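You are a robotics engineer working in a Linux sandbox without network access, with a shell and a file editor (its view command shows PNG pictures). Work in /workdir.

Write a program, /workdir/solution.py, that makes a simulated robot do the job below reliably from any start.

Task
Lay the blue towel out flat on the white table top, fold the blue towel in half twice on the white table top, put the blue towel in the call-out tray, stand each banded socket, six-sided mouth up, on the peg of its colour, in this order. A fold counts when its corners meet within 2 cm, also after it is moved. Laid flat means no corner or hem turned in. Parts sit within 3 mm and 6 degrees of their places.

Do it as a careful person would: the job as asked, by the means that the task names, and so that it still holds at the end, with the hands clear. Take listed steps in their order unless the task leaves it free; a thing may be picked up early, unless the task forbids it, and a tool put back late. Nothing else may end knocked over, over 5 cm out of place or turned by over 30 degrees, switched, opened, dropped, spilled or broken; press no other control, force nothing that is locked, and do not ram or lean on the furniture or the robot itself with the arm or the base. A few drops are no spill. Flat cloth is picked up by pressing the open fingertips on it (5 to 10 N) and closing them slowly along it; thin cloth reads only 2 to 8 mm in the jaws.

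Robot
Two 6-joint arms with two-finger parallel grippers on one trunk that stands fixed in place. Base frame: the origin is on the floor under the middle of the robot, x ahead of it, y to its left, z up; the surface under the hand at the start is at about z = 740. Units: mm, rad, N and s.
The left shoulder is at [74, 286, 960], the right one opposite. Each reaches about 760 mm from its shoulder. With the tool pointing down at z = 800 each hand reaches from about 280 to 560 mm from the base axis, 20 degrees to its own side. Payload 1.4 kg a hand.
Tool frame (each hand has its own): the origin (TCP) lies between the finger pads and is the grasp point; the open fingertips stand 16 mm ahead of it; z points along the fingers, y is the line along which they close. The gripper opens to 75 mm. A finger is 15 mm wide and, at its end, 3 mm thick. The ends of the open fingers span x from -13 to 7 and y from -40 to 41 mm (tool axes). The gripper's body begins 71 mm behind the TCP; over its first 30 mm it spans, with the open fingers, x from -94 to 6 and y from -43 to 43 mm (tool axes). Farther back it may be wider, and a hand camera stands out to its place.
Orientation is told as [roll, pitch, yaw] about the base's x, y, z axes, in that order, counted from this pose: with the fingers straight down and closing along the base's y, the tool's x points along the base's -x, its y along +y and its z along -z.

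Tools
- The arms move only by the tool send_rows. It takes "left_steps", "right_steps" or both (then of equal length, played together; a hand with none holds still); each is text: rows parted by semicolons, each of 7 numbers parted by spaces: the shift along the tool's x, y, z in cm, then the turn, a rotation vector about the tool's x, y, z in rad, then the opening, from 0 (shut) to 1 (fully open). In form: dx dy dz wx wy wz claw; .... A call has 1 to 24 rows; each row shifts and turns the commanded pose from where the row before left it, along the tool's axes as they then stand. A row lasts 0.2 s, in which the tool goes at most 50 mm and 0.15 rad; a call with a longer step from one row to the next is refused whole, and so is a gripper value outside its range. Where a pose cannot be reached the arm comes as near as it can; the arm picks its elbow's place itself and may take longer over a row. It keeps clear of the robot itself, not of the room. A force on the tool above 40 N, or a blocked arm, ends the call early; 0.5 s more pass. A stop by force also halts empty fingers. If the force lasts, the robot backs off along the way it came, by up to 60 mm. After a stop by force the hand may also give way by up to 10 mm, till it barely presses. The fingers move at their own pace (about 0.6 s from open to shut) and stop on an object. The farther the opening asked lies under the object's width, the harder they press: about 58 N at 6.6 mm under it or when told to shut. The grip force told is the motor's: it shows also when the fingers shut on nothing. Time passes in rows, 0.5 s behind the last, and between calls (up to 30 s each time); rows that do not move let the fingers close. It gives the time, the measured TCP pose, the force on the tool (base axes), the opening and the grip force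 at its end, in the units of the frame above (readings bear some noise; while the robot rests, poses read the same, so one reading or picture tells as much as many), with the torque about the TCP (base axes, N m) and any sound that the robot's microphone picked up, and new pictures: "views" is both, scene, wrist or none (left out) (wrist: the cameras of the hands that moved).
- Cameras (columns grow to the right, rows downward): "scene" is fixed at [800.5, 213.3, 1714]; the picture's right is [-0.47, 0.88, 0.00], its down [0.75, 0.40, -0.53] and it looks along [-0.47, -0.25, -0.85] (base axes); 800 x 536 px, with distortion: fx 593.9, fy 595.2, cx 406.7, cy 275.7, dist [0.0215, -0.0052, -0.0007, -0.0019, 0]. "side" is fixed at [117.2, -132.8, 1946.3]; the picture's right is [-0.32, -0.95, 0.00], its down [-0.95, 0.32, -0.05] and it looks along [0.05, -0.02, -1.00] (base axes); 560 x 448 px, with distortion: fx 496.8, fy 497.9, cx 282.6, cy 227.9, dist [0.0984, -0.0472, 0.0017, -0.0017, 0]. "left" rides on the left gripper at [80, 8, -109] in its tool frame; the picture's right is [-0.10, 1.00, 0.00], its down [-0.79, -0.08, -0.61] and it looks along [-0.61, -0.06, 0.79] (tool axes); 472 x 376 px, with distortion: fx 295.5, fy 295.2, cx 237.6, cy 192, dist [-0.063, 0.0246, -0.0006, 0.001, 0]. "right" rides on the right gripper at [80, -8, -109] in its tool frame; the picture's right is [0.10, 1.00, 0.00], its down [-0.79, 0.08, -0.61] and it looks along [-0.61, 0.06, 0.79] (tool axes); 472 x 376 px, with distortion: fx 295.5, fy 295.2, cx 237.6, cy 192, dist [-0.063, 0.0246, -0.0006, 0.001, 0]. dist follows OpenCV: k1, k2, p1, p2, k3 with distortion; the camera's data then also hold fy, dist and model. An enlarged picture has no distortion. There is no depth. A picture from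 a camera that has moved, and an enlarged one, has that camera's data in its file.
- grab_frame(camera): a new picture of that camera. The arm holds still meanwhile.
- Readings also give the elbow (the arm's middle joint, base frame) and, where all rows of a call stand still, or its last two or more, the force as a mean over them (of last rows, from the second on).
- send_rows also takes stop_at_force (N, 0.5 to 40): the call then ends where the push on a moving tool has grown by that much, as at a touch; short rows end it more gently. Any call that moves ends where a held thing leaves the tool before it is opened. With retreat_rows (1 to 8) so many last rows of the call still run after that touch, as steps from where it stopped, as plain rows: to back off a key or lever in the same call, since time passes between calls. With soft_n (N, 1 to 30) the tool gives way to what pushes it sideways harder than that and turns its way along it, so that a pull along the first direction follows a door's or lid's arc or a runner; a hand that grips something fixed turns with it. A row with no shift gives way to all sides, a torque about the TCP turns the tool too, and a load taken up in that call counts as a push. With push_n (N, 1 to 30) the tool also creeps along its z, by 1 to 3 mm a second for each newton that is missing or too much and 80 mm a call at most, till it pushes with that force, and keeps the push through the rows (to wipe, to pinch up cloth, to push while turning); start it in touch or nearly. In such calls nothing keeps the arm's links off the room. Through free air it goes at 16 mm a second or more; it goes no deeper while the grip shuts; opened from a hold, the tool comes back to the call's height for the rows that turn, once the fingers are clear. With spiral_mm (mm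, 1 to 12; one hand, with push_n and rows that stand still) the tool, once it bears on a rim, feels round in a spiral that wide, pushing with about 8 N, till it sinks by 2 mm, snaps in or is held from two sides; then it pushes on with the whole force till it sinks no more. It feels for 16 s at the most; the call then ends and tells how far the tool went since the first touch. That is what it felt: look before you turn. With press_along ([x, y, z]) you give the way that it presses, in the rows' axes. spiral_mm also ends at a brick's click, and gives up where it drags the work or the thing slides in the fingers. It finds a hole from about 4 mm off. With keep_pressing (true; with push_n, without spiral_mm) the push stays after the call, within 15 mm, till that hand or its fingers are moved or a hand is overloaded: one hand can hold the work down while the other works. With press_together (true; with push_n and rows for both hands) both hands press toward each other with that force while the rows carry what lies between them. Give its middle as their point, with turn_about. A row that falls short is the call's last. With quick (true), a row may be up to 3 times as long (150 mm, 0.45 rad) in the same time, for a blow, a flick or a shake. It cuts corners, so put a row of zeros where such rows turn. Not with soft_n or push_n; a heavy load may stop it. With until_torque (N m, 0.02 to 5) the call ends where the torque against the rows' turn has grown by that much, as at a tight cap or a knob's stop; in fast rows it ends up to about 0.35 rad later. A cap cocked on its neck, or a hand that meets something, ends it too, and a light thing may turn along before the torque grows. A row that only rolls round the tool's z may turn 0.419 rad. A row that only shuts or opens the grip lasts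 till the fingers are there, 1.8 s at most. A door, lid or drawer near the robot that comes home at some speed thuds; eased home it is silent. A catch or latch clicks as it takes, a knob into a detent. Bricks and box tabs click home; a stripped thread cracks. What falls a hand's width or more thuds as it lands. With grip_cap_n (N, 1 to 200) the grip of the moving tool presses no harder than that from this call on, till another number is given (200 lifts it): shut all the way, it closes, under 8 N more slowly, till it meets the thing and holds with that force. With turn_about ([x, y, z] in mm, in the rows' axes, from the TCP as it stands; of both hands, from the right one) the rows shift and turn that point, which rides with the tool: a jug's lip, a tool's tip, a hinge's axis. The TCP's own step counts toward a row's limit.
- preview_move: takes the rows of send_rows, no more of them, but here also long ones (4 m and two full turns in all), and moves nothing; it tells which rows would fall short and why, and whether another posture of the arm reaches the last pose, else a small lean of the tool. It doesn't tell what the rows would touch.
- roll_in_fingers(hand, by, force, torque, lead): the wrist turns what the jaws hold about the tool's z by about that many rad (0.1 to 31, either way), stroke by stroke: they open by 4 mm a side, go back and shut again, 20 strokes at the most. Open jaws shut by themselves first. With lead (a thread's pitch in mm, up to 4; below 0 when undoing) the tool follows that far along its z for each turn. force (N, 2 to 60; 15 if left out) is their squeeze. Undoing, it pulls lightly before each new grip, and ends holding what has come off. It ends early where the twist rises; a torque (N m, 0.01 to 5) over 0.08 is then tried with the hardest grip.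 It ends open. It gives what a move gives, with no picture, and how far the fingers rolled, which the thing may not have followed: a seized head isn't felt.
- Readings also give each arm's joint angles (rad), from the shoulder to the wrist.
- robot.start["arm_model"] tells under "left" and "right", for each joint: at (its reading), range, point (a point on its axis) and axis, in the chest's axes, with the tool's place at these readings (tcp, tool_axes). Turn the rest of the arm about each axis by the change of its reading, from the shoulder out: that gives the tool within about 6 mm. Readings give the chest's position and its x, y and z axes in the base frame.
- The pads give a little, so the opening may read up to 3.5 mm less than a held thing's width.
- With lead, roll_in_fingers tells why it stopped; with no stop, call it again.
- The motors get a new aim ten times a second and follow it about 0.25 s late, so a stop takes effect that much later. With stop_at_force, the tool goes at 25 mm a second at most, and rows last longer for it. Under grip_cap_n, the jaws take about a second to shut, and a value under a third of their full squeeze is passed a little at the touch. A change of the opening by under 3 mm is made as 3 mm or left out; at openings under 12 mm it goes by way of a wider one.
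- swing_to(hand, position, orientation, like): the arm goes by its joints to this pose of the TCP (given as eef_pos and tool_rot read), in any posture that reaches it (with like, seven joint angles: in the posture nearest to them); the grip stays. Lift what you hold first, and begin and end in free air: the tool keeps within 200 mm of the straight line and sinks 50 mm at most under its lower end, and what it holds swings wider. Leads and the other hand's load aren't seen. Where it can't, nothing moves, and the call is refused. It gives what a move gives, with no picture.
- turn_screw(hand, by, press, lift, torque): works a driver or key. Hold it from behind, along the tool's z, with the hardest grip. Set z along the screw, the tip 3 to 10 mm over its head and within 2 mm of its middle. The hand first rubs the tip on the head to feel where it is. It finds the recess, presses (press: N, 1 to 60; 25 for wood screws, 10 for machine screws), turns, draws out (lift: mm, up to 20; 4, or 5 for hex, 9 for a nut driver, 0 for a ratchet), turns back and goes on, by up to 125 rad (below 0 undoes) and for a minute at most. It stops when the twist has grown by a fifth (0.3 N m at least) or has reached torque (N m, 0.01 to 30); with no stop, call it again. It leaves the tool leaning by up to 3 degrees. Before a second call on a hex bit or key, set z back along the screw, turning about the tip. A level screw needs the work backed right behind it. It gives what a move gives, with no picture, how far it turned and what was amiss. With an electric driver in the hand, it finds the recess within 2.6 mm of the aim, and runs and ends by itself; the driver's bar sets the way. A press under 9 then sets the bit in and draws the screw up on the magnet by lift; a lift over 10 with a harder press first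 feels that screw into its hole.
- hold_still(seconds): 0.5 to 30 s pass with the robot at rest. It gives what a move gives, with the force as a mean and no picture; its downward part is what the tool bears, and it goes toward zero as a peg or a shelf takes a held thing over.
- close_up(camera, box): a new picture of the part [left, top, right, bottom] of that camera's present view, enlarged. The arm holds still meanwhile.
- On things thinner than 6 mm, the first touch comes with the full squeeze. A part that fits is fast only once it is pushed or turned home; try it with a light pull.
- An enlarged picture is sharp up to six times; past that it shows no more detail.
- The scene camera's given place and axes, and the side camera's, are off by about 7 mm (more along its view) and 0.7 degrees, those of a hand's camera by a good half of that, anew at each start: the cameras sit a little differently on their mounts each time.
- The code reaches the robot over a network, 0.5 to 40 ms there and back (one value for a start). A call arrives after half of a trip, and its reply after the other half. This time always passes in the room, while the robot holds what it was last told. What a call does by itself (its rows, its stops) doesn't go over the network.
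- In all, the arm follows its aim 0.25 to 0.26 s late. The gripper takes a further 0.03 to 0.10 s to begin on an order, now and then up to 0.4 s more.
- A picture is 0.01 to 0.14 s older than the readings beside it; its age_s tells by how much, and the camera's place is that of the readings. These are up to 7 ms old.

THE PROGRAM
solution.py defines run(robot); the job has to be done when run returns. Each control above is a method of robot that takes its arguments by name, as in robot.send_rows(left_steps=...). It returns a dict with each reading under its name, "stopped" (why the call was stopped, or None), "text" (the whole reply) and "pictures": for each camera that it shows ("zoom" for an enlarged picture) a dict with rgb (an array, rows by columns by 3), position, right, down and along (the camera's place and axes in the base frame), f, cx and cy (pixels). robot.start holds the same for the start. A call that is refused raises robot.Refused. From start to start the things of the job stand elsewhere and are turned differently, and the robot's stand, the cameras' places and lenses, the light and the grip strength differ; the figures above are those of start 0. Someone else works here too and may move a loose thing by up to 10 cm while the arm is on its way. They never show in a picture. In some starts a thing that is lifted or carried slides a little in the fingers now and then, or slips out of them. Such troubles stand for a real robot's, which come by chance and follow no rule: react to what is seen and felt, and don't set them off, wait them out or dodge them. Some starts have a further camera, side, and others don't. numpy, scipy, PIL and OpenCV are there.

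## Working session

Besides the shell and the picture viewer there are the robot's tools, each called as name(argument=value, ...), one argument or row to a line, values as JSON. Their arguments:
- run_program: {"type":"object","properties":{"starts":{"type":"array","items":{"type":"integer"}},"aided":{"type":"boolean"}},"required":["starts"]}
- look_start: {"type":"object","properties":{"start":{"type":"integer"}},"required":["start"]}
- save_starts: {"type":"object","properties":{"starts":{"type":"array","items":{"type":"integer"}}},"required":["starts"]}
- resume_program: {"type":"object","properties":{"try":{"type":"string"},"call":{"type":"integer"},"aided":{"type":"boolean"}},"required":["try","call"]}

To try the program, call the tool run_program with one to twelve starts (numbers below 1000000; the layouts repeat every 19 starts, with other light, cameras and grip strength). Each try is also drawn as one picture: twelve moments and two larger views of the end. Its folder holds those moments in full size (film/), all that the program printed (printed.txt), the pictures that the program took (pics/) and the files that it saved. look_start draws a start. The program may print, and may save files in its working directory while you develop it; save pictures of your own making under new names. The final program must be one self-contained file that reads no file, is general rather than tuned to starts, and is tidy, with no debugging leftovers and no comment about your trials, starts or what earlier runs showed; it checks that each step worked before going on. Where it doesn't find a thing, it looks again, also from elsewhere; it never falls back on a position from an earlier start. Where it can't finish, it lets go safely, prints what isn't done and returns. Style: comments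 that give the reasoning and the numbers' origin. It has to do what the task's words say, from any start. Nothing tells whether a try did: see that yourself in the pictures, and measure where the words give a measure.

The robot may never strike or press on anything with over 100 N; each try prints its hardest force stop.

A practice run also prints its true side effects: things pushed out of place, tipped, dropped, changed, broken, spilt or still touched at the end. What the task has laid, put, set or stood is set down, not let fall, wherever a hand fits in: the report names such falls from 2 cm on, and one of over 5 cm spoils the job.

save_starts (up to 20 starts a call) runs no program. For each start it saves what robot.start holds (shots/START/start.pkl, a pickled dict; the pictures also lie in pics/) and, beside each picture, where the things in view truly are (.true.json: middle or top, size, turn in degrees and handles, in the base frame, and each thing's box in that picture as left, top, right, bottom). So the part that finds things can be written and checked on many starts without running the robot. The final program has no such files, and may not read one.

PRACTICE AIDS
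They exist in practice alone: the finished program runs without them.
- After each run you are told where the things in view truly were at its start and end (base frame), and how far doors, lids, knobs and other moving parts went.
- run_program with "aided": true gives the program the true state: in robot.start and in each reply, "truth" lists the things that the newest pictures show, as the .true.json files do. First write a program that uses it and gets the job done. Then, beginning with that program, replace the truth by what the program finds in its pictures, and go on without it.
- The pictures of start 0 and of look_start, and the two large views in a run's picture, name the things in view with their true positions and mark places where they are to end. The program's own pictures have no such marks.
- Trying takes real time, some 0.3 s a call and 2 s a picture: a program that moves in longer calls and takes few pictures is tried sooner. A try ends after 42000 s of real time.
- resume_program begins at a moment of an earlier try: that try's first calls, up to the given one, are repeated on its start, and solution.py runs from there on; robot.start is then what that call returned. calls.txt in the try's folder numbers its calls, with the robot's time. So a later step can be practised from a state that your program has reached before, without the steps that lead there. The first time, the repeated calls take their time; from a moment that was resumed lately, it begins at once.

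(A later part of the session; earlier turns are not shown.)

```bash
cd /workdir && cat src/40_rail.py src/45_table.py src/80_job.py
```

```text
# ----------------------------------------------------------------------------------------------
# The tray's peg rail, and calibration on it
# ----------------------------------------------------------------------------------------------

# The rail's frame: origin on the middle disc, x toward the tray's bay, y toward the red end.
# Its measures (mm) and colours were taken from close-ups of the tray.
COLOURS = ('red', 'blue', 'green', 'yellow', 'purple', 'orange', 'white', 'black', 'pink')
DISC_RGB = np.array([(220, 70, 60), (80, 130, 220), (70, 190, 110), (240, 225, 110), (160, 110, 215),
                     (235, 140, 80), (240, 240, 240), (60, 60, 62), (235, 130, 205)], float)
RAIL_GREY = 115.0
RAIL_Z = TABLE_Z + 14.0
PEG_PITCH, PEG_RADIUS, PEG_HEIGHT, DISC_RADIUS = 35.1, 4.5, 14.0, 14.45
STRIP_NEAR, STRIP_FAR = -20.7, -37.0  # the white strip with the numbers
PEGS = np.array([[0.0, (4 - k) * PEG_PITCH, 0.0] for k in range(9)])
TRAY_X, TRAY_Y = (-44.0, 226.0), 165.0
BAY_CENTRE, BAY_HALF = np.array([125.0, 0.0, TABLE_Z + 4 - RAIL_Z]), np.array([95.0, 158.0])


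class Rail:
    def __init__(self, x, y, yaw):
        self.origin, self.yaw = np.array([x, y, RAIL_Z]), yaw
        self.R = rot([0, 0, yaw])

    def place(self, local):
        return self.origin + np.asarray(local, float) @ self.R.T

    def local(self, points):
        return (np.asarray(points, float) - self.origin) @ self.R

    def tray_gap(self, points):
        """Distance of points from the tray, on the table."""
        x, y, _ = np.moveaxis(self.local(points), -1, 0)
        return np.hypot(np.maximum(np.maximum(TRAY_X[0] - x, x - TRAY_X[1]), 0), np.maximum(np.abs(y) - TRAY_Y, 0))

    def covers(self, points):
        """Which points lie on the rail, whose blue and purple discs could pass for cloth."""
        x, y, _ = np.moveaxis(self.local(points), -1, 0)
        return (np.abs(x) < 28) & (np.abs(y) < TRAY_Y - 25)

    def seen_from(self, view):
        """The view with its pose told in the rail's frame."""
        return View(view.picture, self.local(view.p), self.R.T @ view.R)


def chroma(rgb):
    r, g, b = np.moveaxis(rgb, -1, 0)
    return np.stack([r - g, b - g, (r + g + b) / 6], -1).astype(np.float32)


def search_rail(view, around, reach, yaws):
    """Matches a drawing of the rail against the view from above. Returns its score and the rail."""
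    cell = 3.0
    plan = Plan(at_height(around, RAIL_Z), reach + 168, cell)
    seen = chroma(np.nan_to_num(view.sample(plan.points()), nan=RAIL_GREY))
    grid = Plan([0, 0, 0], 168, cell).points()
    best = (-1.0, None)
    for yaw in yaws:
        local = grid @ rot([0, 0, yaw])
        drawn = np.full(local.shape, RAIL_GREY)
        drawn[local[..., 0] < STRIP_NEAR] = 215
        for peg, colour in zip(PEGS, DISC_RGB):
            drawn[dist(local, peg) < DISC_RADIUS] = colour
            drawn[dist(local, peg) < PEG_RADIUS] = 50
        inside = (local[..., 0] > STRIP_FAR) & (local[..., 0] < 20) & (np.abs(local[..., 1]) < 158)
        drawn = chroma(drawn)
        drawn = (drawn - drawn[inside].mean(0)) * inside[..., None]
        score = cv2.matchTemplate(seen, drawn, cv2.TM_CCORR) / (drawn ** 2).sum()
        _, top, _, where = cv2.minMaxLoc(score)
        if top > best[0]:
            best = top, Rail(*plan.place(np.array(where) + 168 / cell)[:2], yaw)
    return best


def rail_outline():
    """Points on the discs' rims and the strip's edge, their normals and the colour step across them."""
    ring = np.array([toward(a) for a in np.linspace(0, 2 * np.pi, 28, endpoint=False)])
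    along = np.arange(-150, 151, 6.0)
    points = [peg + DISC_RADIUS * ring for peg in PEGS] + [np.c_[0 * along + STRIP_NEAR, along, 0 * along]]
    normals = [ring] * 9 + [np.tile([-1.0, 0, 0], (len(along), 1))]
    steps = [np.tile(unit(RAIL_GREY - c), (len(ring), 1)) for c in DISC_RGB] + [np.tile(unit([1, 1, 1]), (len(along), 1))]
    return np.vstack(points), np.vstack(normals), np.vstack(steps)


def peak_of(curves, steps):
    """Place (between samples) and height of each curve's highest point."""
    rows = np.arange(len(curves))
    i = np.clip(curves.argmax(1), 1, len(steps) - 2)
    a, b, c = curves[rows, i - 1], curves[rows, i], curves[rows, i + 1]
    return steps[i] + (steps[1] - steps[0]) * np.clip(0.5 * (a - c) / np.minimum(a - 2 * b + c, -1e-6), -1, 1), b


def fit_rail(view, reaches=(6, 4, 2.5, 1.5), spread=(30, 30, 30, 0.1, 0.1, 0.1)):
    """Refines a view's pose in the rail's frame on the rail's edges.

    Returns the view, its pose's covariance and the number of edge points that fit.
    """
    points, normals, steps = rail_outline()
    zero, spread, total = np.zeros(3), np.array(spread, float), np.zeros(6)
    for reach in reaches:
        across = np.arange(-reach - 1, reach + 1.01, 0.25)
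        profile = (view.sample(points[:, None] + normals[:, None] * across[:, None]) * steps[:, None]).sum(-1)
        slope = np.nan_to_num(ndimage.gaussian_filter1d(profile, 2.5, order=1, axis=1))[:, 4:-4]
        offset, strength = peak_of(slope, across[4:-4])
        ok = (strength > 2.0) & (np.abs(offset) < reach - 0.3)
        found = points[ok] + normals[ok] * offset[ok, None]
        pixels = view.pixels(found)
        tangent = view.pixels(found + 0.5 * np.cross(UP, normals[ok])) - pixels
        normal = tangent[:, ::-1] * [1, -1] / np.maximum(np.linalg.norm(tangent, axis=1, keepdims=True), 1e-9)
        grain = max(0.4, 0.3 * view.focal[0] / np.linalg.norm(view.p))  # 0.4 px, or 0.3 mm if that is more

        def misfit(step):
            off = ((view.moved(step, zero).pixels(points[ok]) - pixels) * normal).sum(1) / grain
            return np.r_[off, (total + step) / spread]

        fit = least_squares(misfit, np.zeros(6), loss='soft_l1' if reach > 3 else 'cauchy', x_scale=spread)
        view, total = view.moved(fit.x, zero), total + fit.x
    return view, np.linalg.inv(fit.jac.T @ fit.jac + np.diag(spread ** -2)), int((np.abs(fit.fun[:-6]) < 1.5).sum())


def find_finger_apexes(views, expected):
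    """The fingers ride with the camera, so their outline is the edge that all of its pictures share."""
    # Outline of the finger on the picture's left, in px from its apex; the other is its mirror image.
    outline = np.array([(-17.7, 20), (-2.5, 1), (-1, 0), (1.5, 0), (3.3, 1), (4.6, 4), (7.2, 20)])
    apexes = []
    for (u, v), mirror in zip(np.round(expected).astype(int), (1, -1)):
        kernel = np.zeros((2, 45 * 8, 45 * 8), np.float32)
        for a, b in zip(outline, outline[1:]):
            outward = unit((b - a)[::-1] * [1, -1]) * [mirror, 1]
            for point in np.linspace(a, b, 8 * int(np.linalg.norm(b - a)), endpoint=False) * [mirror, 1]:
                column, row = np.round(8 * (point + 22.5)).astype(int)
                kernel[:, row, column] += outward * (3 if point[1] < 4 else 1)
        kernel = kernel.reshape(2, 45, 8, 45, 8).sum((2, 4))
        patches = np.log(20.0 + np.array([view.rgb[v - 34:v + 35, u - 34:u + 35].mean(-1) for view in views]))
        slopes = [np.median(ndimage.gaussian_filter(patches, (0, 0.8, 0.8), order), 0) for order in ((0, 0, 1), (0, 1, 0))]
        score = sum(cv2.matchTemplate(s.astype(np.float32), k, cv2.TM_CCORR) for s, k in zip(slopes, kernel))
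        row, column = np.unravel_index(score.argmax(), score.shape)
        steps = np.arange(-12.0, 13)  # the rail alone gives the mount to some 3 mm, or 7 px
        apexes.append([u + peak_of(score[None, row], steps)[0][0], v + peak_of(score.T[None, column], steps)[0][0]])
    return np.array(apexes)


class Calibration:
    """Brings both arms and the fixed cameras into one frame by pictures of the rail."""
    FIXED_SPREAD = np.r_[7.0, 7.0, 10.0, 0.01, 0.01, 0.01]  # in the camera's axes: 7 mm, 0.7 degrees (task)
    # What the arm's model leaves unexplained in one picture: play in the joints, noise of the readings.
    SLACK = np.diag(np.r_[0.7, 0.7, 0.7, 0.004, 0.004, 0.004] ** 2)

    def __init__(self, rig):
        self.rig = rig
        self.rail = None
        self.reported = dict(rig.fixed)
        self.sightings = []
        self.apexes = {}

    def run(self):
        self.rig.park()
        self.rail = self.locate_rail()
        for name in self.rig.fixed:
            corners = self.rail.place([(x, y, 0) for x in (-70, 50) for y in (-190, 190)])
            self.add(name, self.rig.look_at(name, corners))
        for hand in HANDS:
            self.calibrate(hand)

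    def locate_rail(self):
        """Searches the fixed cameras' pictures, then those of the hands from a few places."""
        def views():
            for name in self.rig.fixed:
                yield self.rig.look(name)
            for hand, yaw in (('left', 0.2), ('left', -0.5), ('right', 0.5), ('right', -0.2)):
                self.rig.move({hand: self.rig.way_to(hand, at_height(SHOULDER[hand] + 260 * toward(yaw), 990), aim(yaw, 0.2))})
                yield self.rig.look(hand)
                self.rig.park()

        for view in views():
            score, rail = search_rail(view, [450, 0, 0], 700, np.radians(np.arange(-180, 180, 5)))
            if score > 0.3:
                _, rail = search_rail(view, rail.origin, 30, rail.yaw + np.radians(np.arange(-4, 5)))
                if fit_rail(rail.seen_from(view))[2] > 100:
                    return rail
        raise GiveUp('the tray with its pegs was not found')

    def add(self, name, view):
        """Notes where the view shows the rail, if it shows enough of it."""
        # In a flat view, the wrist's error of up to 8 degrees stretches the rail, so tilts are tried too.
        across = unit(np.cross(self.rail.origin - view.p, UP))
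        tilts = np.arange(-0.15, 0.16, 0.025) if name in HANDS else [0.0]
        tried = [view.moved(np.r_[0, 0, 0, across * tilt], view.p) for tilt in tilts]
        yaws = self.rail.yaw + np.radians(np.arange(-12, 13, 3))
        (score, rail), tilted = max(((search_rail(t, self.rail.origin, 54, yaws), t) for t in tried), key=lambda found: found[0][0])
        fitted, covariance, count = fit_rail(rail.seen_from(tilted), spread=(30, 30, 30, 0.15, 0.15, 0.15))
        if score < 0.2 or count < 150:
            return False
        joints = self.rig.joints(name) if name in HANDS else None
        self.sightings.append((name, joints, fitted, np.linalg.inv(np.linalg.cholesky(4 * covariance + self.SLACK))))
        return True

    def postures(self, hand):
        """Poses that see the rail and differ in each wrist joint and in the arm's stretch."""
        bearing = heading(self.rail.origin - SHOULDER[hand])
        for yaw, lean, tilt, far in ((0.0, 0.1, 0.0, 0), (0.7, 0.0, 0.0, 60), (0.5, 0.55, 0.3, 0), (0.0, 0.75, 0.0, 0),
                                     (-0.5, 0.45, -0.3, 40), (-0.8, -0.1, 0.0, 0), (0.0, -0.25, 0.0, 90),
                                     (0.3, 0.3, -0.25, 100), (-0.3, 0.6, 0.25, 80)):
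            choices = []
            for more in np.arange(0, 0.75, 0.15):
                for turn in (1.0, 0.6, 0.3):
                    R = aim(bearing + yaw * turn, lean + more) @ rot([tilt, 0, 0])
                    sight = R @ unit([-0.4, 0, 0.94])  # through the part of the picture that is clear of the fingers
                    for span in np.arange(250.0, 520, 30):
                        camera = self.rail.origin - sight * (span + far)
                        tip = camera + R @ (FINGER_END - self.rig.arms[hand].mount[0])
                        if min(tip[2], camera[2] - 40) > TABLE_Z + 135 and min(camera[0], tip[0] - 40) > 190 \
                                and self.rig.room(hand, tip, R) > 0.15:
                            choices.append((span + 300 * more - 200 * turn, tip, R))
                            break
            if choices:
                yield min(choices, key=lambda choice: choice[0])[1:]

    def calibrate(self, hand):
        rig, views, good = self.rig, [], 0
        for pose in self.postures(hand):
            rig.move({hand: rig.way_to(hand, *pose)}, speed=240, rest=1)
            views.append(rig.look(hand))
            if self.add(hand, views[-1]):
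                good += 1
                self.solve()
            if good == 7:
                break
        if good < 3:
            raise GiveUp('the %s hand could not be calibrated on the peg rail' % hand)
        lens = View(views[0].picture, *rig.arms[hand].camera_in_tool())
        self.apexes[hand] = find_finger_apexes(views, lens.pixels(FINGER_APEX))
        self.solve()
        rig.park([hand])

    def fixed_pose(self, name, error):
        view = self.reported[name]
        return view.p + view.R @ error[:3], view.R @ rot(error[3:])

    def solve(self):
        arms, names = self.rig.arms, list(self.reported)
        usual = np.r_[self.rail.origin[:2], self.rail.yaw, Arm.USUAL, Arm.USUAL, np.zeros(6 * len(names))]
        spread = np.r_[100, 100, 0.3, Arm.SPREAD, Arm.SPREAD, np.tile(self.FIXED_SPREAD, len(names))]

        def unpack(x):
            parts = np.split(usual + x * spread, np.cumsum([3, 18, 18] + [6] * len(names))[:-1])
            return Rail(*parts[0]), dict(zip(HANDS + tuple(names), parts[1:]))

        def misfit(x):
            rail, errors = unpack(x)
            out = [x]
            for name, joints, fitted, weight in self.sightings:
                p, R = arms[name].camera_pose(joints, errors[name]) if name in HANDS else self.fixed_pose(name, errors[name])
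                Q = rail.R.T @ R @ fitted.R.T
                off = weight @ np.r_[rail.local(p) - Q @ fitted.p, cv2.Rodrigues(Q)[0].ravel()]
                out.append(off / (1 + (off @ off) / 25) ** 0.25)  # a false sighting must not rule the fit
            for hand, apexes in self.apexes.items():
                lens = View(self.rig.lenses[hand].picture, *arms[hand].camera_in_tool(errors[hand]))
                off = (lens.pixels(FINGER_APEX) - apexes) / 0.8
                out.append((off / (1 + (off * off).sum(1, keepdims=True) / 9) ** 0.25).ravel())
            return np.concatenate(out)

        self.rail, errors = unpack(least_squares(misfit, np.zeros(len(usual)), max_nfev=15).x)
        for hand in HANDS:
            arms[hand].error = errors[hand]
        for name in names:
            self.rig.fixed[name] = View(self.reported[name].picture, *self.fixed_pose(name, errors[name]))


# ----------------------------------------------------------------------------------------------
# The room on the table
# ----------------------------------------------------------------------------------------------

SOCKET_BERTH = 65.0  # between a socket's middle and the cloth, as the hanging towel swings and flares
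LONGEST_RUN = 410.0  # the towel's width, and some 110 mm over which it is drawn smooth


class TableEdge:
    """The table's front edge: the one long line before the tray that all views put in the same place."""

    def __init__(self, rail, views):
        """`views` have their poses in the rail's frame."""
        across, along = np.arange(-380.0, -80), np.arange(-420.0, 200, 8)
        best = (-1.0, 0.0, 0.0)
        for slant in np.arange(-0.2, 0.201, 0.01):  # the tray may stand some 10 degrees askew
            points = at_height(np.stack(np.broadcast_arrays(across + slant * along[:, None], along[:, None]), -1), TABLE_Z - RAIL_Z)
            votes = 0
            for view in views:
                light = np.log(20 + view.sample(points).mean(-1))
                slope = np.abs(ndimage.gaussian_filter1d(light, 1.5, order=1, axis=1))
                line = np.nan_to_num(np.minimum(slope, 0.015)).mean(0)
                votes = votes + ndimage.maximum_filter1d(line - ndimage.median_filter(line, 31), 5)
            votes = votes * (np.abs(across - across.mean()) < 130)  # the filters fail at the ends
            best = max(best, (votes.max(), across[votes.argmax()], slant))
        self.point = rail.place([best[1], 0, 0])
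        self.inward = rail.R @ unit([1, -best[2], 0])

    def depth(self, points):
        return (np.asarray(points, float) - self.point) @ self.inward


class Lane:
    """Where the towel is laid out: from its near left corner, `out` runs away from the robot and
    `side` to the right. The left hand holds the left end, the right hand the right end."""

    def __init__(self, rail, edge, sockets):
        x, y, yaw = (a.reshape(-1, 1) for a in np.meshgrid(np.arange(195.0, 400, 10), np.arange(-450.0, 450, 10),
                                                           np.arange(-0.6, 0.61, 0.05)))
        origin = np.c_[x, y, 0 * x + CLOTH_Z]
        out, side = np.c_[np.cos(yaw), np.sin(yaw), 0 * x], np.c_[np.sin(yaw), -np.cos(yaw), 0 * x]
        near_left, far_left = origin, origin + TOWEL_SHORT * out
        near_right, far_right = near_left + TOWEL_DIAGONAL * side, far_left + TOWEL_DIAGONAL * side
        corners = np.array([near_left, far_left, near_right, far_right])
        beside = np.abs(rail.local(corners)[..., 1]).min(0) - TRAY_Y
        one_side = np.ptp(np.sign(rail.local(corners)[..., 1]), axis=0) == 0
        # The gripper's body needs 45 mm before the chest; the hem between the hands needs less.
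        passing = origin + side * np.clip((CHEST[0, 1] - y) / side[:, 1:2], 0, TOWEL_DIAGONAL)
        fits = one_side & (beside > 45) & (edge.depth(corners).min(0) > 30) & (passing[:, 0] > CHEST[1, 0] + 15)
        # Held up, the towel may meet the table as far out as the tray and the left arm's 725 mm allow.
        runs = np.arange(TOWEL_SHORT, LONGEST_RUN, 5)[:, None, None]
        depths = TOWEL_SHORT + 5 * np.cumprod((rail.tray_gap(origin + runs * out) > 25)
                                              & (dist(origin + runs * out + 15 * side, SHOULDER['left']) < 725), 0).sum(0)
        # The near corners are pinched, which takes 100 mm more of the reach than letting go does.
        strain = np.max([dist(near_left, SHOULDER['left']) + 100, dist(far_left, SHOULDER['left']),
                         dist(near_right, SHOULDER['right']) + 60, dist(far_right, SHOULDER['right']), dist(far_left, SHOULDER['right'])], 0)
        cost = np.maximum(strain, 560) + 0.1 * strain - depths + 60 * np.abs(yaw[:, 0]) + 1e4 * ~fits
        for socket in sockets:  # one that stands in the way has to be moved first
            cost = cost + 8 * (self.gap_of(socket - origin, out, side) < SOCKET_BERTH)
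        best = cost.argmin()
        if not fits[best]:
            raise GiveUp('there is no room on the table to lay the towel out')
        self.origin, self.out, self.side, self.depth = origin[best], out[best], side[best], depths[best]

    @staticmethod
    def gap_of(offset, out, side):
        u, v = (offset * out).sum(-1), (offset * side).sum(-1)
        return np.hypot(u - np.clip(u, 0, TOWEL_SHORT), v - np.clip(v, 0, TOWEL_DIAGONAL))

    def gap(self, points):
        return self.gap_of(points - self.origin, self.out, self.side)

    def place(self, out, side, height=0.0):
        return self.origin + out * self.out + side * self.side + height * UP




# ----------------------------------------------------------------------------------------------
# The job
# ----------------------------------------------------------------------------------------------

class Shop:
    """What is known of the workplace: the tray, the table's edge, the sockets and the towel's lane."""

    def __init__(self, rig, calibration):
        self.rig, self.rail = rig, calibration.rail
        self.edge = TableEdge(self.rail, [fitted for name, _, fitted, _ in calibration.sightings if name in HANDS]
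                              + [self.rail.seen_from(view) for view in rig.fixed.values()])
        self.sockets = {}
        self.lane = None
        rig.ground = self.ground

    def gap(self, points):
        """Distance on the table to the tray or the nearest socket's side."""
        gaps = [self.rail.tray_gap(points)] + [dist(points, place) - 14 for place in self.sockets.values()]
        return np.min(gaps, 0)

    def ground(self, points):
        return TABLE_Z + 31.0 * (self.gap(points) < 25)  # sockets are 30 mm high, the tray 28

    def free_for_fingers(self, points):
        in_bay = (np.abs(self.rail.local(points) - BAY_CENTRE)[..., :2] < BAY_HALF - 15).all(-1)
        return in_bay | (self.gap(points) > 20) & (self.edge.depth(points) > 8) & (chest_gap(at_height(points, 800)) > 25)

    def is_open_table(self, points):
        """Within the lane's length and in front of the table's middle, clear of its edge and of the chest."""
        side = (points - self.lane.origin) @ self.lane.side
        return (side < TOWEL_DIAGONAL + 30) & (self.edge.depth(points) > 15) & (self.edge.depth(points) < 620) & (points[..., 0] > CHEST[1, 0] + 20)

    def bed(self, point):
        """Height of what cloth at a point lies on: the table, or the tray's floor."""
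        return TABLE_Z + 4.0 * (self.rail.tray_gap(point) == 0)
```

```bash
cd /workdir && cat src/50_outline.py src/60_towel.py
```

```text
# ----------------------------------------------------------------------------------------------
# The towel's outline on the table
# ----------------------------------------------------------------------------------------------

TOWEL_LONG, TOWEL_SHORT = 432.0, 294.0  # measured on the flat towel
TOWEL_DIAGONAL = np.hypot(TOWEL_LONG, TOWEL_SHORT)
TOWEL_AREA = TOWEL_LONG * TOWEL_SHORT
CLOTH_Z = TABLE_Z + 2.0


def blueness(view):
    """About 0.5 on the towel, 0.25 in its sheen and 0 on the table, whatever the colour cast."""
    r, g, b = np.moveaxis(np.log(cv2.GaussianBlur(view.rgb.astype(np.float32), (0, 0), 0.7) + 6), -1, 0)
    grey = (np.abs(b - r) < 0.35) & (np.abs(b - g) < 0.2) & (g > np.log(50))
    cast = [np.median(d[grey]) if grey.any() else 0.0 for d in (b - r, b - g)]
    return np.minimum(0.55 * (b - r - cast[0]), 1.2 * (b - g - cast[1]))


class Corner:
    """A point that juts out of the outline. `trust` tells how much it looks like a true corner."""

    def __init__(self, point, sides, trust):
        self.point, self.sides, self.trust = point, sides, trust


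class Outline:
    """The blue patch nearest to a place, as one view shows it on the table."""

    def __init__(self, view, near, half, tray, least_area=8000.0):
        self.view = view
        self.plan = Plan(at_height(near, CLOTH_Z), half, 1.0)
        points = self.plan.points()
        values = view.sample(points, blueness(view))
        blue = cv2.morphologyEx(np.uint8((np.nan_to_num(values) > 0.17) & ~tray(points)), cv2.MORPH_OPEN, np.ones((3, 3), np.uint8))
        patches = [c[:, 0] for c in cv2.findContours(blue, cv2.RETR_EXTERNAL, cv2.CHAIN_APPROX_NONE)[0]
                   if cv2.contourArea(c) > least_area]
        self.found = bool(patches)
        if not self.found:
            return
        patch = min(patches, key=lambda c: dist(self.plan.place(c), near).min())
        self.mask = cv2.fillPoly(np.zeros_like(blue), [patch], 1)
        self.depths = cv2.distanceTransform(np.pad(self.mask, 1), cv2.DIST_L2, 5)[1:-1, 1:-1]
        self.area = float(self.mask.sum())
        rim = self.plan.place(patch)
        length = np.r_[0, np.cumsum(dist(rim, np.roll(rim, -1, 0)))]
        closed = np.vstack([rim, rim[:1]])
        self.rim = np.stack([np.interp(np.arange(0, length[-1], 1.05), length, c) for c in closed.T], 1)  # about 1 mm apart
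        self.middle = self.plan.place(np.argwhere(self.mask).mean(0)[::-1])

    def depth(self, points):
        """How far inside the outline the points lie."""
        cells = self.plan.cells(points)
        return ndimage.map_coordinates(self.depths, [cells[..., 1], cells[..., 0]], order=1)

    def extreme(self, direction):
        return self.rim[(self.rim @ direction).argmax()]

    def corners(self):
        """A true corner is a sharp right angle between straight hems; the end of a fold seldom is."""
        rim = ndimage.gaussian_filter1d(self.rim, 1.0, axis=0, mode='wrap')
        before, after = np.roll(rim, 22, 0) - rim, np.roll(rim, -22, 0) - rim
        angle = np.arccos(np.clip((before * after).sum(1) / np.linalg.norm(before, axis=1) / np.linalg.norm(after, axis=1), -1, 1))
        tips = np.flatnonzero((angle == ndimage.minimum_filter1d(angle, 35, mode='wrap')) & (angle < 2.5)
                              & (self.depth(rim + (before + after) / 3) > 0.5))
        corners = []
        for tip in tips:
            lines = [rim[(tip + way * np.arange(5, 36)) % len(rim)] for way in (-1, 1)]
            sides = [unit(line[-8:].mean(0) - line[:8].mean(0)) for line in lines]
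            bow = sum(np.cross(line - line.mean(0), side)[:, 2].std() for line, side in zip(lines, sides))
            along = np.linalg.lstsq(np.stack([sides[0], -sides[1]], 1), lines[1].mean(0) - lines[0].mean(0), rcond=None)[0]
            apex = lines[0].mean(0) + along[0] * sides[0]
            blunt = dist(apex, self.rim).min()
            skew = np.degrees(np.arcsin(np.clip(sides[0] @ sides[1], -1, 1)))
            trust = 1 / (1 + (skew / 14) ** 2 + (bow / 1.5) ** 2 + (blunt / 4) ** 2)
            corners.append(Corner(apex if blunt < 4 else rim[tip], sides, trust))
        return corners

    def hem_evidence(self, corner, held):
        """The share of the way from a corner to a held one along which a hem can be followed.

        A hem shows as the outline, or as a thin dark line where it lies on cloth; under cloth it does not show.
        """
        way = unit(at_height(held - corner, 0))
        along, across = np.arange(0, dist(held, corner) - 110), np.arange(-60.0, 61)  # the grip crumples the rest
        points = corner + along[:, None, None] * way + across[:, None] * np.cross(UP, way)
        light = np.log(10 + np.nan_to_num(self.view.sample(points))[..., 2])
        line = ndimage.gaussian_filter(light, (2.5, 1.5), order=(0, 2))
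        depth = self.depth(points)
        grain = np.median(np.abs(line[depth > 5])) + 1e-6 if (depth > 5).any() else 1.0
        shown = np.where(depth > 5, np.clip(line / grain / 3 - 0.7, 0, 1), depth > 0)
        best = np.where(np.abs(across) < 8, 0.0, -np.inf)
        for row in shown[:len(shown) // 4 * 4].reshape(-1, 4, len(across)).mean(1):  # the path may veer by 2 mm in 4
            best = row + ndimage.grey_dilation(best, structure=-0.12 * np.abs(np.arange(-2, 3)))
        return best.max() / (len(along) // 4)

    def rectangle(self, along):
        """Where the hems of a four-sided outline meet. The first side runs nearest to `along`, and the
        third corner lies to the left of it."""
        box = at_height(cv2.boxPoints(cv2.minAreaRect(self.rim[:, :2].astype(np.float32))), CLOTH_Z)
        if np.cross(box[1] - box[0], box[2] - box[1])[2] < 0:
            box = box[::-1]
        box = np.roll(box, -np.argmax([unit(b - a) @ along for a, b in zip(box, np.roll(box, -1, 0))]), 0)
        corners = []
        for k, corner in enumerate(box):
            ways = unit(box[k - 1] - corner), unit(box[(k + 1) % 4] - corner)
            u, v = ((self.rim - corner) @ way for way in ways)
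            hems = u[(v > 20) & (v < 75) & (u < v)], v[(u > 20) & (u < 75) & (v < u)]
            corners.append(corner + sum(way * (np.median(hem) if len(hem) else 0) for way, hem in zip(ways, hems)))
        return np.array(corners)

    def pinch_spot(self, near, R, opening, inset, free):
        """The spot nearest to a point where both fingertips stand `inset` inside the cloth, or None."""
        spots = Plan(at_height(near, CLOTH_Z), 100, 2.0).points().reshape(-1, 3)
        half = R[:, 1] * (opening + 3) / 2  # a fingertip is 3 mm thick and 15 wide
        wide = np.cross(R[:, 1], UP) * 7.5
        spots = spots[np.minimum.reduce([self.depth(spots + k * half + j * wide) for k in (-1, 0, 1) for j in (-1, 1)]) >= inset]
        behind = -R[:, 2] * 35 / -R[2, 2]  # where the fingers pass the height of a socket
        spots = spots[np.all([free(spots + k * half + j * behind) for k in (-1, 1) for j in (0, 1)], 0)]
        return spots[dist(spots, near).argmin()] if len(spots) else None

    def as_seen(self, spot, view, clear):
        """Where a hand's camera shows a spot of this outline, or None if the towel has been moved."""
        rim = ndimage.gaussian_filter1d(self.rim, 3.0, axis=0, mode='wrap')
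        normals = np.cross(np.roll(rim, -4, 0) - np.roll(rim, 4, 0), UP)[::4]
        rim, normals = rim[::4], normals / np.linalg.norm(normals, axis=1, keepdims=True)
        normals *= np.sign(np.mean(self.depth(rim - 4 * normals) - self.depth(rim + 4 * normals)))
        across = np.arange(-20, 20.1, 0.5)
        lines = rim[:, None] + normals[:, None] * across[:, None]
        shown = clear(lines).all(1) & (dist(rim, view.p) < 1.8 * (view.p[2] - CLOTH_Z))  # flatter sights are too unsure
        if shown.sum() < 20:
            return None
        rim, normals = rim[shown], normals[shown]
        profiles = np.nan_to_num(view.sample(lines[shown], blueness(view)))
        offset, fall = peak_of(-ndimage.gaussian_filter1d(profiles, 2.0, order=1, axis=1), across)
        found, nadir = rim + normals * offset[:, None], at_height(view.p, CLOTH_Z)
        spread = np.array([8.0, 8.0, 0.02, 0.025])  # shift, turn, and scale from an error in the camera's height

        def misfit(x):
            placed = spot + (rim - spot) @ rot([0, 0, x[2]]).T + [x[0], x[1], 0]
            return np.r_[((nadir + (placed - nadir) * (1 + x[3]) - found) * normals).sum(1) * (fall > 0.01) / 2, x / spread]

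        fit = least_squares(misfit, np.zeros(4), loss='soft_l1', x_scale=spread)
        agree = (np.abs(fit.fun[:-4]) < 2) & (fall > 0.01)
        print('as_seen', fmt(fit.x, 3), len(agree), '%.2f' % agree.mean())
        return spot + [fit.x[0], fit.x[1], 0] if agree.mean() > 0.6 else None


def lowest_point(views, held, clear_of_fingers):
    """The lowest point of the cloth that hangs from `held`, carved from a hand camera's views, or None.

    A single view gives no depth; the cloth is then taken to hang straight under the hand.
    """
    cell = 3.0
    points = Plan(at_height(held, 0), 135, cell).points() + np.arange(held[2] - 545, held[2] - 110, cell)[:, None, None, None] * UP
    cloth, seen = np.ones(points.shape[:-1], bool), 0
    for view in views:
        # The tip is often pale with sheen. So is a window, but not in the same place from all sides.
        blue = view.sample(points, cv2.dilate(np.float32(blueness(view) > 0.11), np.ones((5, 5), np.uint8)))
        clear = clear_of_fingers(view, points)
        cloth &= ~clear | (blue > 0.5)
        seen = seen + clear
    if len(views) == 1:
        cloth &= np.abs((points - held) @ unit(at_height(held - views[0].p, 0))) < 6
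    parts, count = ndimage.label(cloth & (seen >= min(len(views), 3)), np.ones((3, 3, 3)))
    if not count:
        return None
    sizes = np.bincount(parts.ravel())
    towel = points[(parts > 0) & (sizes[parts] > 0.1 * sizes[1:].max())]
    bottom = towel[:, 2].min()
    tip = towel[towel[:, 2].argmin()]
    return at_height(towel[(towel[:, 2] < bottom + 20) & (dist(towel, tip) < 25)].mean(0), bottom + cell)


# ----------------------------------------------------------------------------------------------
# Taking hold of the towel and letting it go
# ----------------------------------------------------------------------------------------------

PINCH_OPENING = 48.0  # the towel is stiff: between fingers much closer than 40 mm it does not buckle up
PINCH_FORCE = 7.0     # the task asks for 5 to 10 N
WIPE_FORCE = 2.5      # enough to draw the whole towel along
INSET = 9.0           # of the fingertips from the outline
HELD = INSET + 1.5 + PINCH_OPENING  # from the hem to where the cloth leaves the inner finger
SET_DOWN = 8.0        # height of the fingers' ends over the cloth's bed when they let go
SLOW = 60.0           # mm/s near things: the arm stops 0.25 s late, and at this pace stays well under 100 N
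ARM_GAP = 60.0
LONGEST_HANG = 500.0  # held this high near a corner, the towel clears the tray and the sockets


class Cloth:
    def __init__(self, shop):
        self.shop, self.rig, self.lane = shop, shop.rig, shop.lane
        self.middle = shop.lane.place(TOWEL_SHORT / 2, 100)

    def survey(self, park=True):
        """The towel's outlines in the fixed cameras, the one seen most from above first."""
        rig, shop = self.rig, self.shop
        if park:
            rig.park()
        for half in (340, 520):
            square = [self.middle + (x, y, 0) for x in (-half, half) for y in (-half, half)]
            views = [rig.look_at(name, square) for name in rig.fixed]
            outlines = [o for o in (Outline(view, self.middle, half + 100, shop.rail.covers) for view in views) if o.found]
            whole = [o for o in outlines if self.in_full_view(o)]
            if whole or not park:
                break
        outlines = sorted(whole or outlines, key=lambda o: -unit(o.view.p - o.middle)[2])
        if not outlines:
            raise GiveUp('the towel was not found')
        self.middle = outlines[0].middle
        return outlines

    def in_full_view(self, outline):
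        arms = np.vstack([self.rig.body(hand, *self.rig.pose(hand)) for hand in HANDS])
        view, rim = outline.view, outline.rim[::10]
        sights = (rim - view.p) / np.linalg.norm(rim - view.p, axis=1, keepdims=True)
        return view.shows(rim, 3).all() and np.linalg.norm(np.cross(sights[:, None], arms - view.p), axis=-1).min() > 40

    def holds(self, hand):
        return self.rig.jaws[hand] == 0 and self.rig.opening(hand) > 0.7  # empty jaws read 0, cloth 1.3 mm or more

    def plan_pinch(self, outline, hand, corner, yaw):
        """Cost, spot and tool axes of the best pinch at a corner, or None if it is out of reach.

        The ridge should run along `yaw`, where the cloth will be pulled taut; it then leaves no pleat.
        """
        rig, best = self.rig, None
        for turn in (0, 0.25, -0.25, 0.5, -0.5, 0.8, -0.8, 1.2, -1.2, 1.57):
            for flip in (0, np.pi):
                cost = 40 * abs(turn) + 8 * flip
                spot = outline.pinch_spot(corner, aim(yaw + turn), PINCH_OPENING, INSET, self.shop.free_for_fingers)
                if spot is None or (best and cost + dist(spot, corner) >= best[0]):
                    continue
                lean = rig.least_lean(hand, [spot, spot + 40 * UP], yaw + turn + flip)
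                if lean is None:
                    continue
                R = aim(yaw + turn + flip, lean)
                cost += dist(spot, corner) + 25 * abs(lean)
                if (best is None or cost < best[0]) and min(rig.arm_gap({hand: (spot + up * UP, R)}) for up in (0, 65, 130)) > ARM_GAP:
                    best = cost, spot, R
        return best

    def hover(self, hand, spot, R, height):
        """Brings the open hand over a spot. Returns its camera's view, or None if it did not get there."""
        rig = self.rig
        rig.jaws[hand] = FULL_OPENING
        over = rig.within_reach(hand, at_height(spot, TABLE_Z) + height * R[:, 2] / R[2, 2], R)
        rig.move({hand: rig.way_to(hand, *over)}, speed=240, rest=1)
        return rig.look(hand) if rig.reached(hand, over[0]) else None

    def aim_at_corner(self, hand, corner, spot, R, opening, inset):
        """The hand's own camera settles the last millimetres. None if the towel no longer lies as it was seen."""
        view = self.hover(hand, spot, R, 65)
        near = view and Outline(view, spot, 130, self.shop.rail.covers, least_area=1200)
        exact = near.pinch_spot(corner, R, opening, inset, self.shop.free_for_fingers) if near and near.found else None
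        if exact is None or dist(exact, spot) > 30:
            return None
        return self.rig.within_reach(hand, at_height(exact, self.shop.bed(exact)), R, margin=0.02)

    def pinch_corners(self, grips):
        """Takes the cloth at corners: {hand: (corner, spot, axes)}."""
        for opening, inset in ((PINCH_OPENING, INSET), (PINCH_OPENING + 8, INSET + 5)):
            poses = {}
            for hand in [hand for hand in grips if not self.holds(hand)]:
                poses[hand] = self.aim_at_corner(hand, *grips[hand], opening, inset)
                if poses[hand] is None:
                    return False
            if not poses or self.close_on(poses, opening):
                return True
        return False

    def pinch_at(self, outline, poses, height, *how):
        """Takes the flat or folded towel at given spots. `height` lets the hands' cameras see its hems."""
        exact = {}
        for hand, (spot, R) in poses.items():
            view = self.hover(hand, spot, R, height)
            spot = view and outline.as_seen(spot, view, lambda points: self.rig.clear_of_fingers(hand, view, points))
            if spot is None:
                return False
            exact[hand] = at_height(spot, TABLE_Z), R
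        return self.close_on(exact, *how)

    def pressing(self, hands, force):
        down = unit(sum(self.rig.axes(hand).T @ -UP for hand in hands))
        return dict(push_n=force, press_along=down.tolist())

    def slide_jaws(self, hands, opening, along, force):
        """Opens or shuts fingertips that press on the cloth, 6 mm a row. With `along`, the hands
        move that way by half of the change, so that one finger stays where it is."""
        rig = self.rig
        rig.jaws.update({hand: opening for hand in hands})
        for _ in range(5):  # a ridge that buckles between the fingers can pass for a loss and end the call
            now = max(rig.opening(hand) for hand in hands)
            openings = np.linspace(now, opening, int(abs(opening - now) / 6) + 2)
            steps = [(abs(b - a) / 2, b) for a, b in zip(openings, openings[1:])] + [(0, opening)] * 2
            rows = {hand: [np.r_[rig.axes(hand).T @ along * step / 10, 0, 0, 0, gap / FULL_OPENING] for step, gap in steps] for hand in hands}
            if 'left the tool' not in (rig.send(rows, **self.pressing(hands, force))['stopped'] or ''):
                break

    def touch_down(self, poses, opening, force, thick=2.0):
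        rig, hands = self.rig, list(poses)
        rig.jaws.update({hand: opening for hand in hands})
        for height, speed in ((45, 150), (thick + 12, SLOW), (thick + 5, SLOW)):  # each step makes good what the last one fell short of
            goals = {hand: [(spot + height * UP, R)] for hand, (spot, R) in poses.items()}
            if rig.move(goals, speed=speed)['stopped'] or not all(rig.reached(hand, goals[hand][0][0]) for hand in hands):
                return False
        for hand in hands:
            rig.set_jaws(hand, [opening] * 8, **self.pressing([hand], force))
        return True

    def close_on(self, poses, opening=PINCH_OPENING, force=PINCH_FORCE, along=np.zeros(3), thick=2.0):
        if not self.touch_down(poses, opening, force, thick):
            return False
        self.slide_jaws(list(poses), 0, along, force)
        return self.carry({hand: [(at_height(self.rig.tip(hand), spot[2] + 25 + thick), R)] for hand, (spot, R) in poses.items()}, speed=100)

    def carry(self, paths, **options):
        """Moves hands that hold cloth. Tells whether they got there and all still hold it."""
        for _ in range(6):
            stopped = self.rig.move(paths, **options)['stopped']
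            if not (stopped and 'left the tool' in stopped and all(map(self.holds, paths))):
                break
            # A ridge that settles in the jaws can pass for a loss and end the call; go on from there.
            passed = min(np.linalg.norm([pose[0] - self.rig.tip(hand) for pose in path], axis=1).argmin() for hand, path in paths.items())
            paths = {hand: path[passed:] for hand, path in paths.items()}
        return not stopped and all(map(self.holds, paths))

    def let_go(self, hands, along=np.zeros(3)):
        """Opens the fingers. Moving by half the opening meanwhile keeps the trailing finger at rest."""
        rig = self.rig
        rig.jaws.update({hand: PINCH_OPENING for hand in hands})
        rig.shift(hands, along * PINCH_OPENING / 2, speed=SLOW, rest=2)
        rig.shift(hands, UP * 50, speed=120)

    def wipe(self, steps):
        """Both hands press lightly on the near corners and draw them toward the robot and apart.

        A step is (toward, apart, opening). Pressing harder, the fingertips would stick to the table.
        """
        rig, lane = self.rig, self.lane
        rig.jaws.update({hand: steps[-1][2] for hand in HANDS})
        rig.send({hand: [np.r_[rig.axes(hand).T @ (way * apart * lane.side - near * lane.out) / 10, 0, 0, 0, gap / FULL_OPENING]
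                         for near, apart, gap in steps] for hand, way in zip(HANDS, (-1, 1))}, **self.pressing(HANDS, WIPE_FORCE))
        rig.shift(HANDS, UP * 60, speed=120)

    def put_down(self):
        """Draws whatever is still held onto the lane in a line, so that nothing falls and no heap forms."""
        rig, lane = self.rig, self.lane
        hands = [hand for hand in HANDS if self.holds(hand)]
        rig.park([hand for hand in HANDS if hand not in hands])
        paths = {}
        for hand in hands:
            tip, way = rig.tip(hand), []
            if tip[2] > TABLE_Z + 60 or lane.gap(tip) > 30:
                side = np.clip((tip - lane.origin) @ lane.side, 15, TOWEL_LONG)
                first, last = (side, side) if len(hands) == 2 else (60, 400) if hand == 'right' else (120, 15)
                high = max(tip[2] - TABLE_Z, 220) if lane.gap(tip) < 30 else max(tip[2] - TABLE_Z, LONGEST_HANG)
                way = [at_height(tip, TABLE_Z + high), lane.place(240, first, high), lane.place(240, first, min(high, 380))]
                tip = lane.place(60, last)
            paths[hand] = rig.carry_poses(hand, way + [at_height(tip, CLOTH_Z + 2 * SET_DOWN)], yaw_of(rig.axes(hand)))
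        if hands:
            self.carry(paths, speed=150)
            self.let_go(hands)
            self.middle = lane.place(TOWEL_SHORT / 2, TOWEL_LONG / 2)

    def hem_poses(self, span, way, left_way=None):
        """Poses that lead the hem between the hands along (out, up) over the lane; the left end may lag."""
        rig, lane, inset = self.rig, self.lane, 15.0
        line = rig.tip('right') - rig.tip('left')
        turn = wrap(heading(lane.side) - heading(line)) if dist(line, [0, 0]) > 150 else 0.0
        left_way = left_way or way
        sides = np.sqrt(span ** 2 - (np.subtract(way, left_way) ** 2).sum(1))
        return {'left': rig.carry_poses('left', [lane.place(out, inset, up) for out, up in left_way], heading(lane.side)),
                'right': rig.carry_poses('right', [lane.place(out, inset + side, up) for (out, up), side in zip(way, sides)],
                                         yaw_of(rig.axes('right')) + turn)}
```

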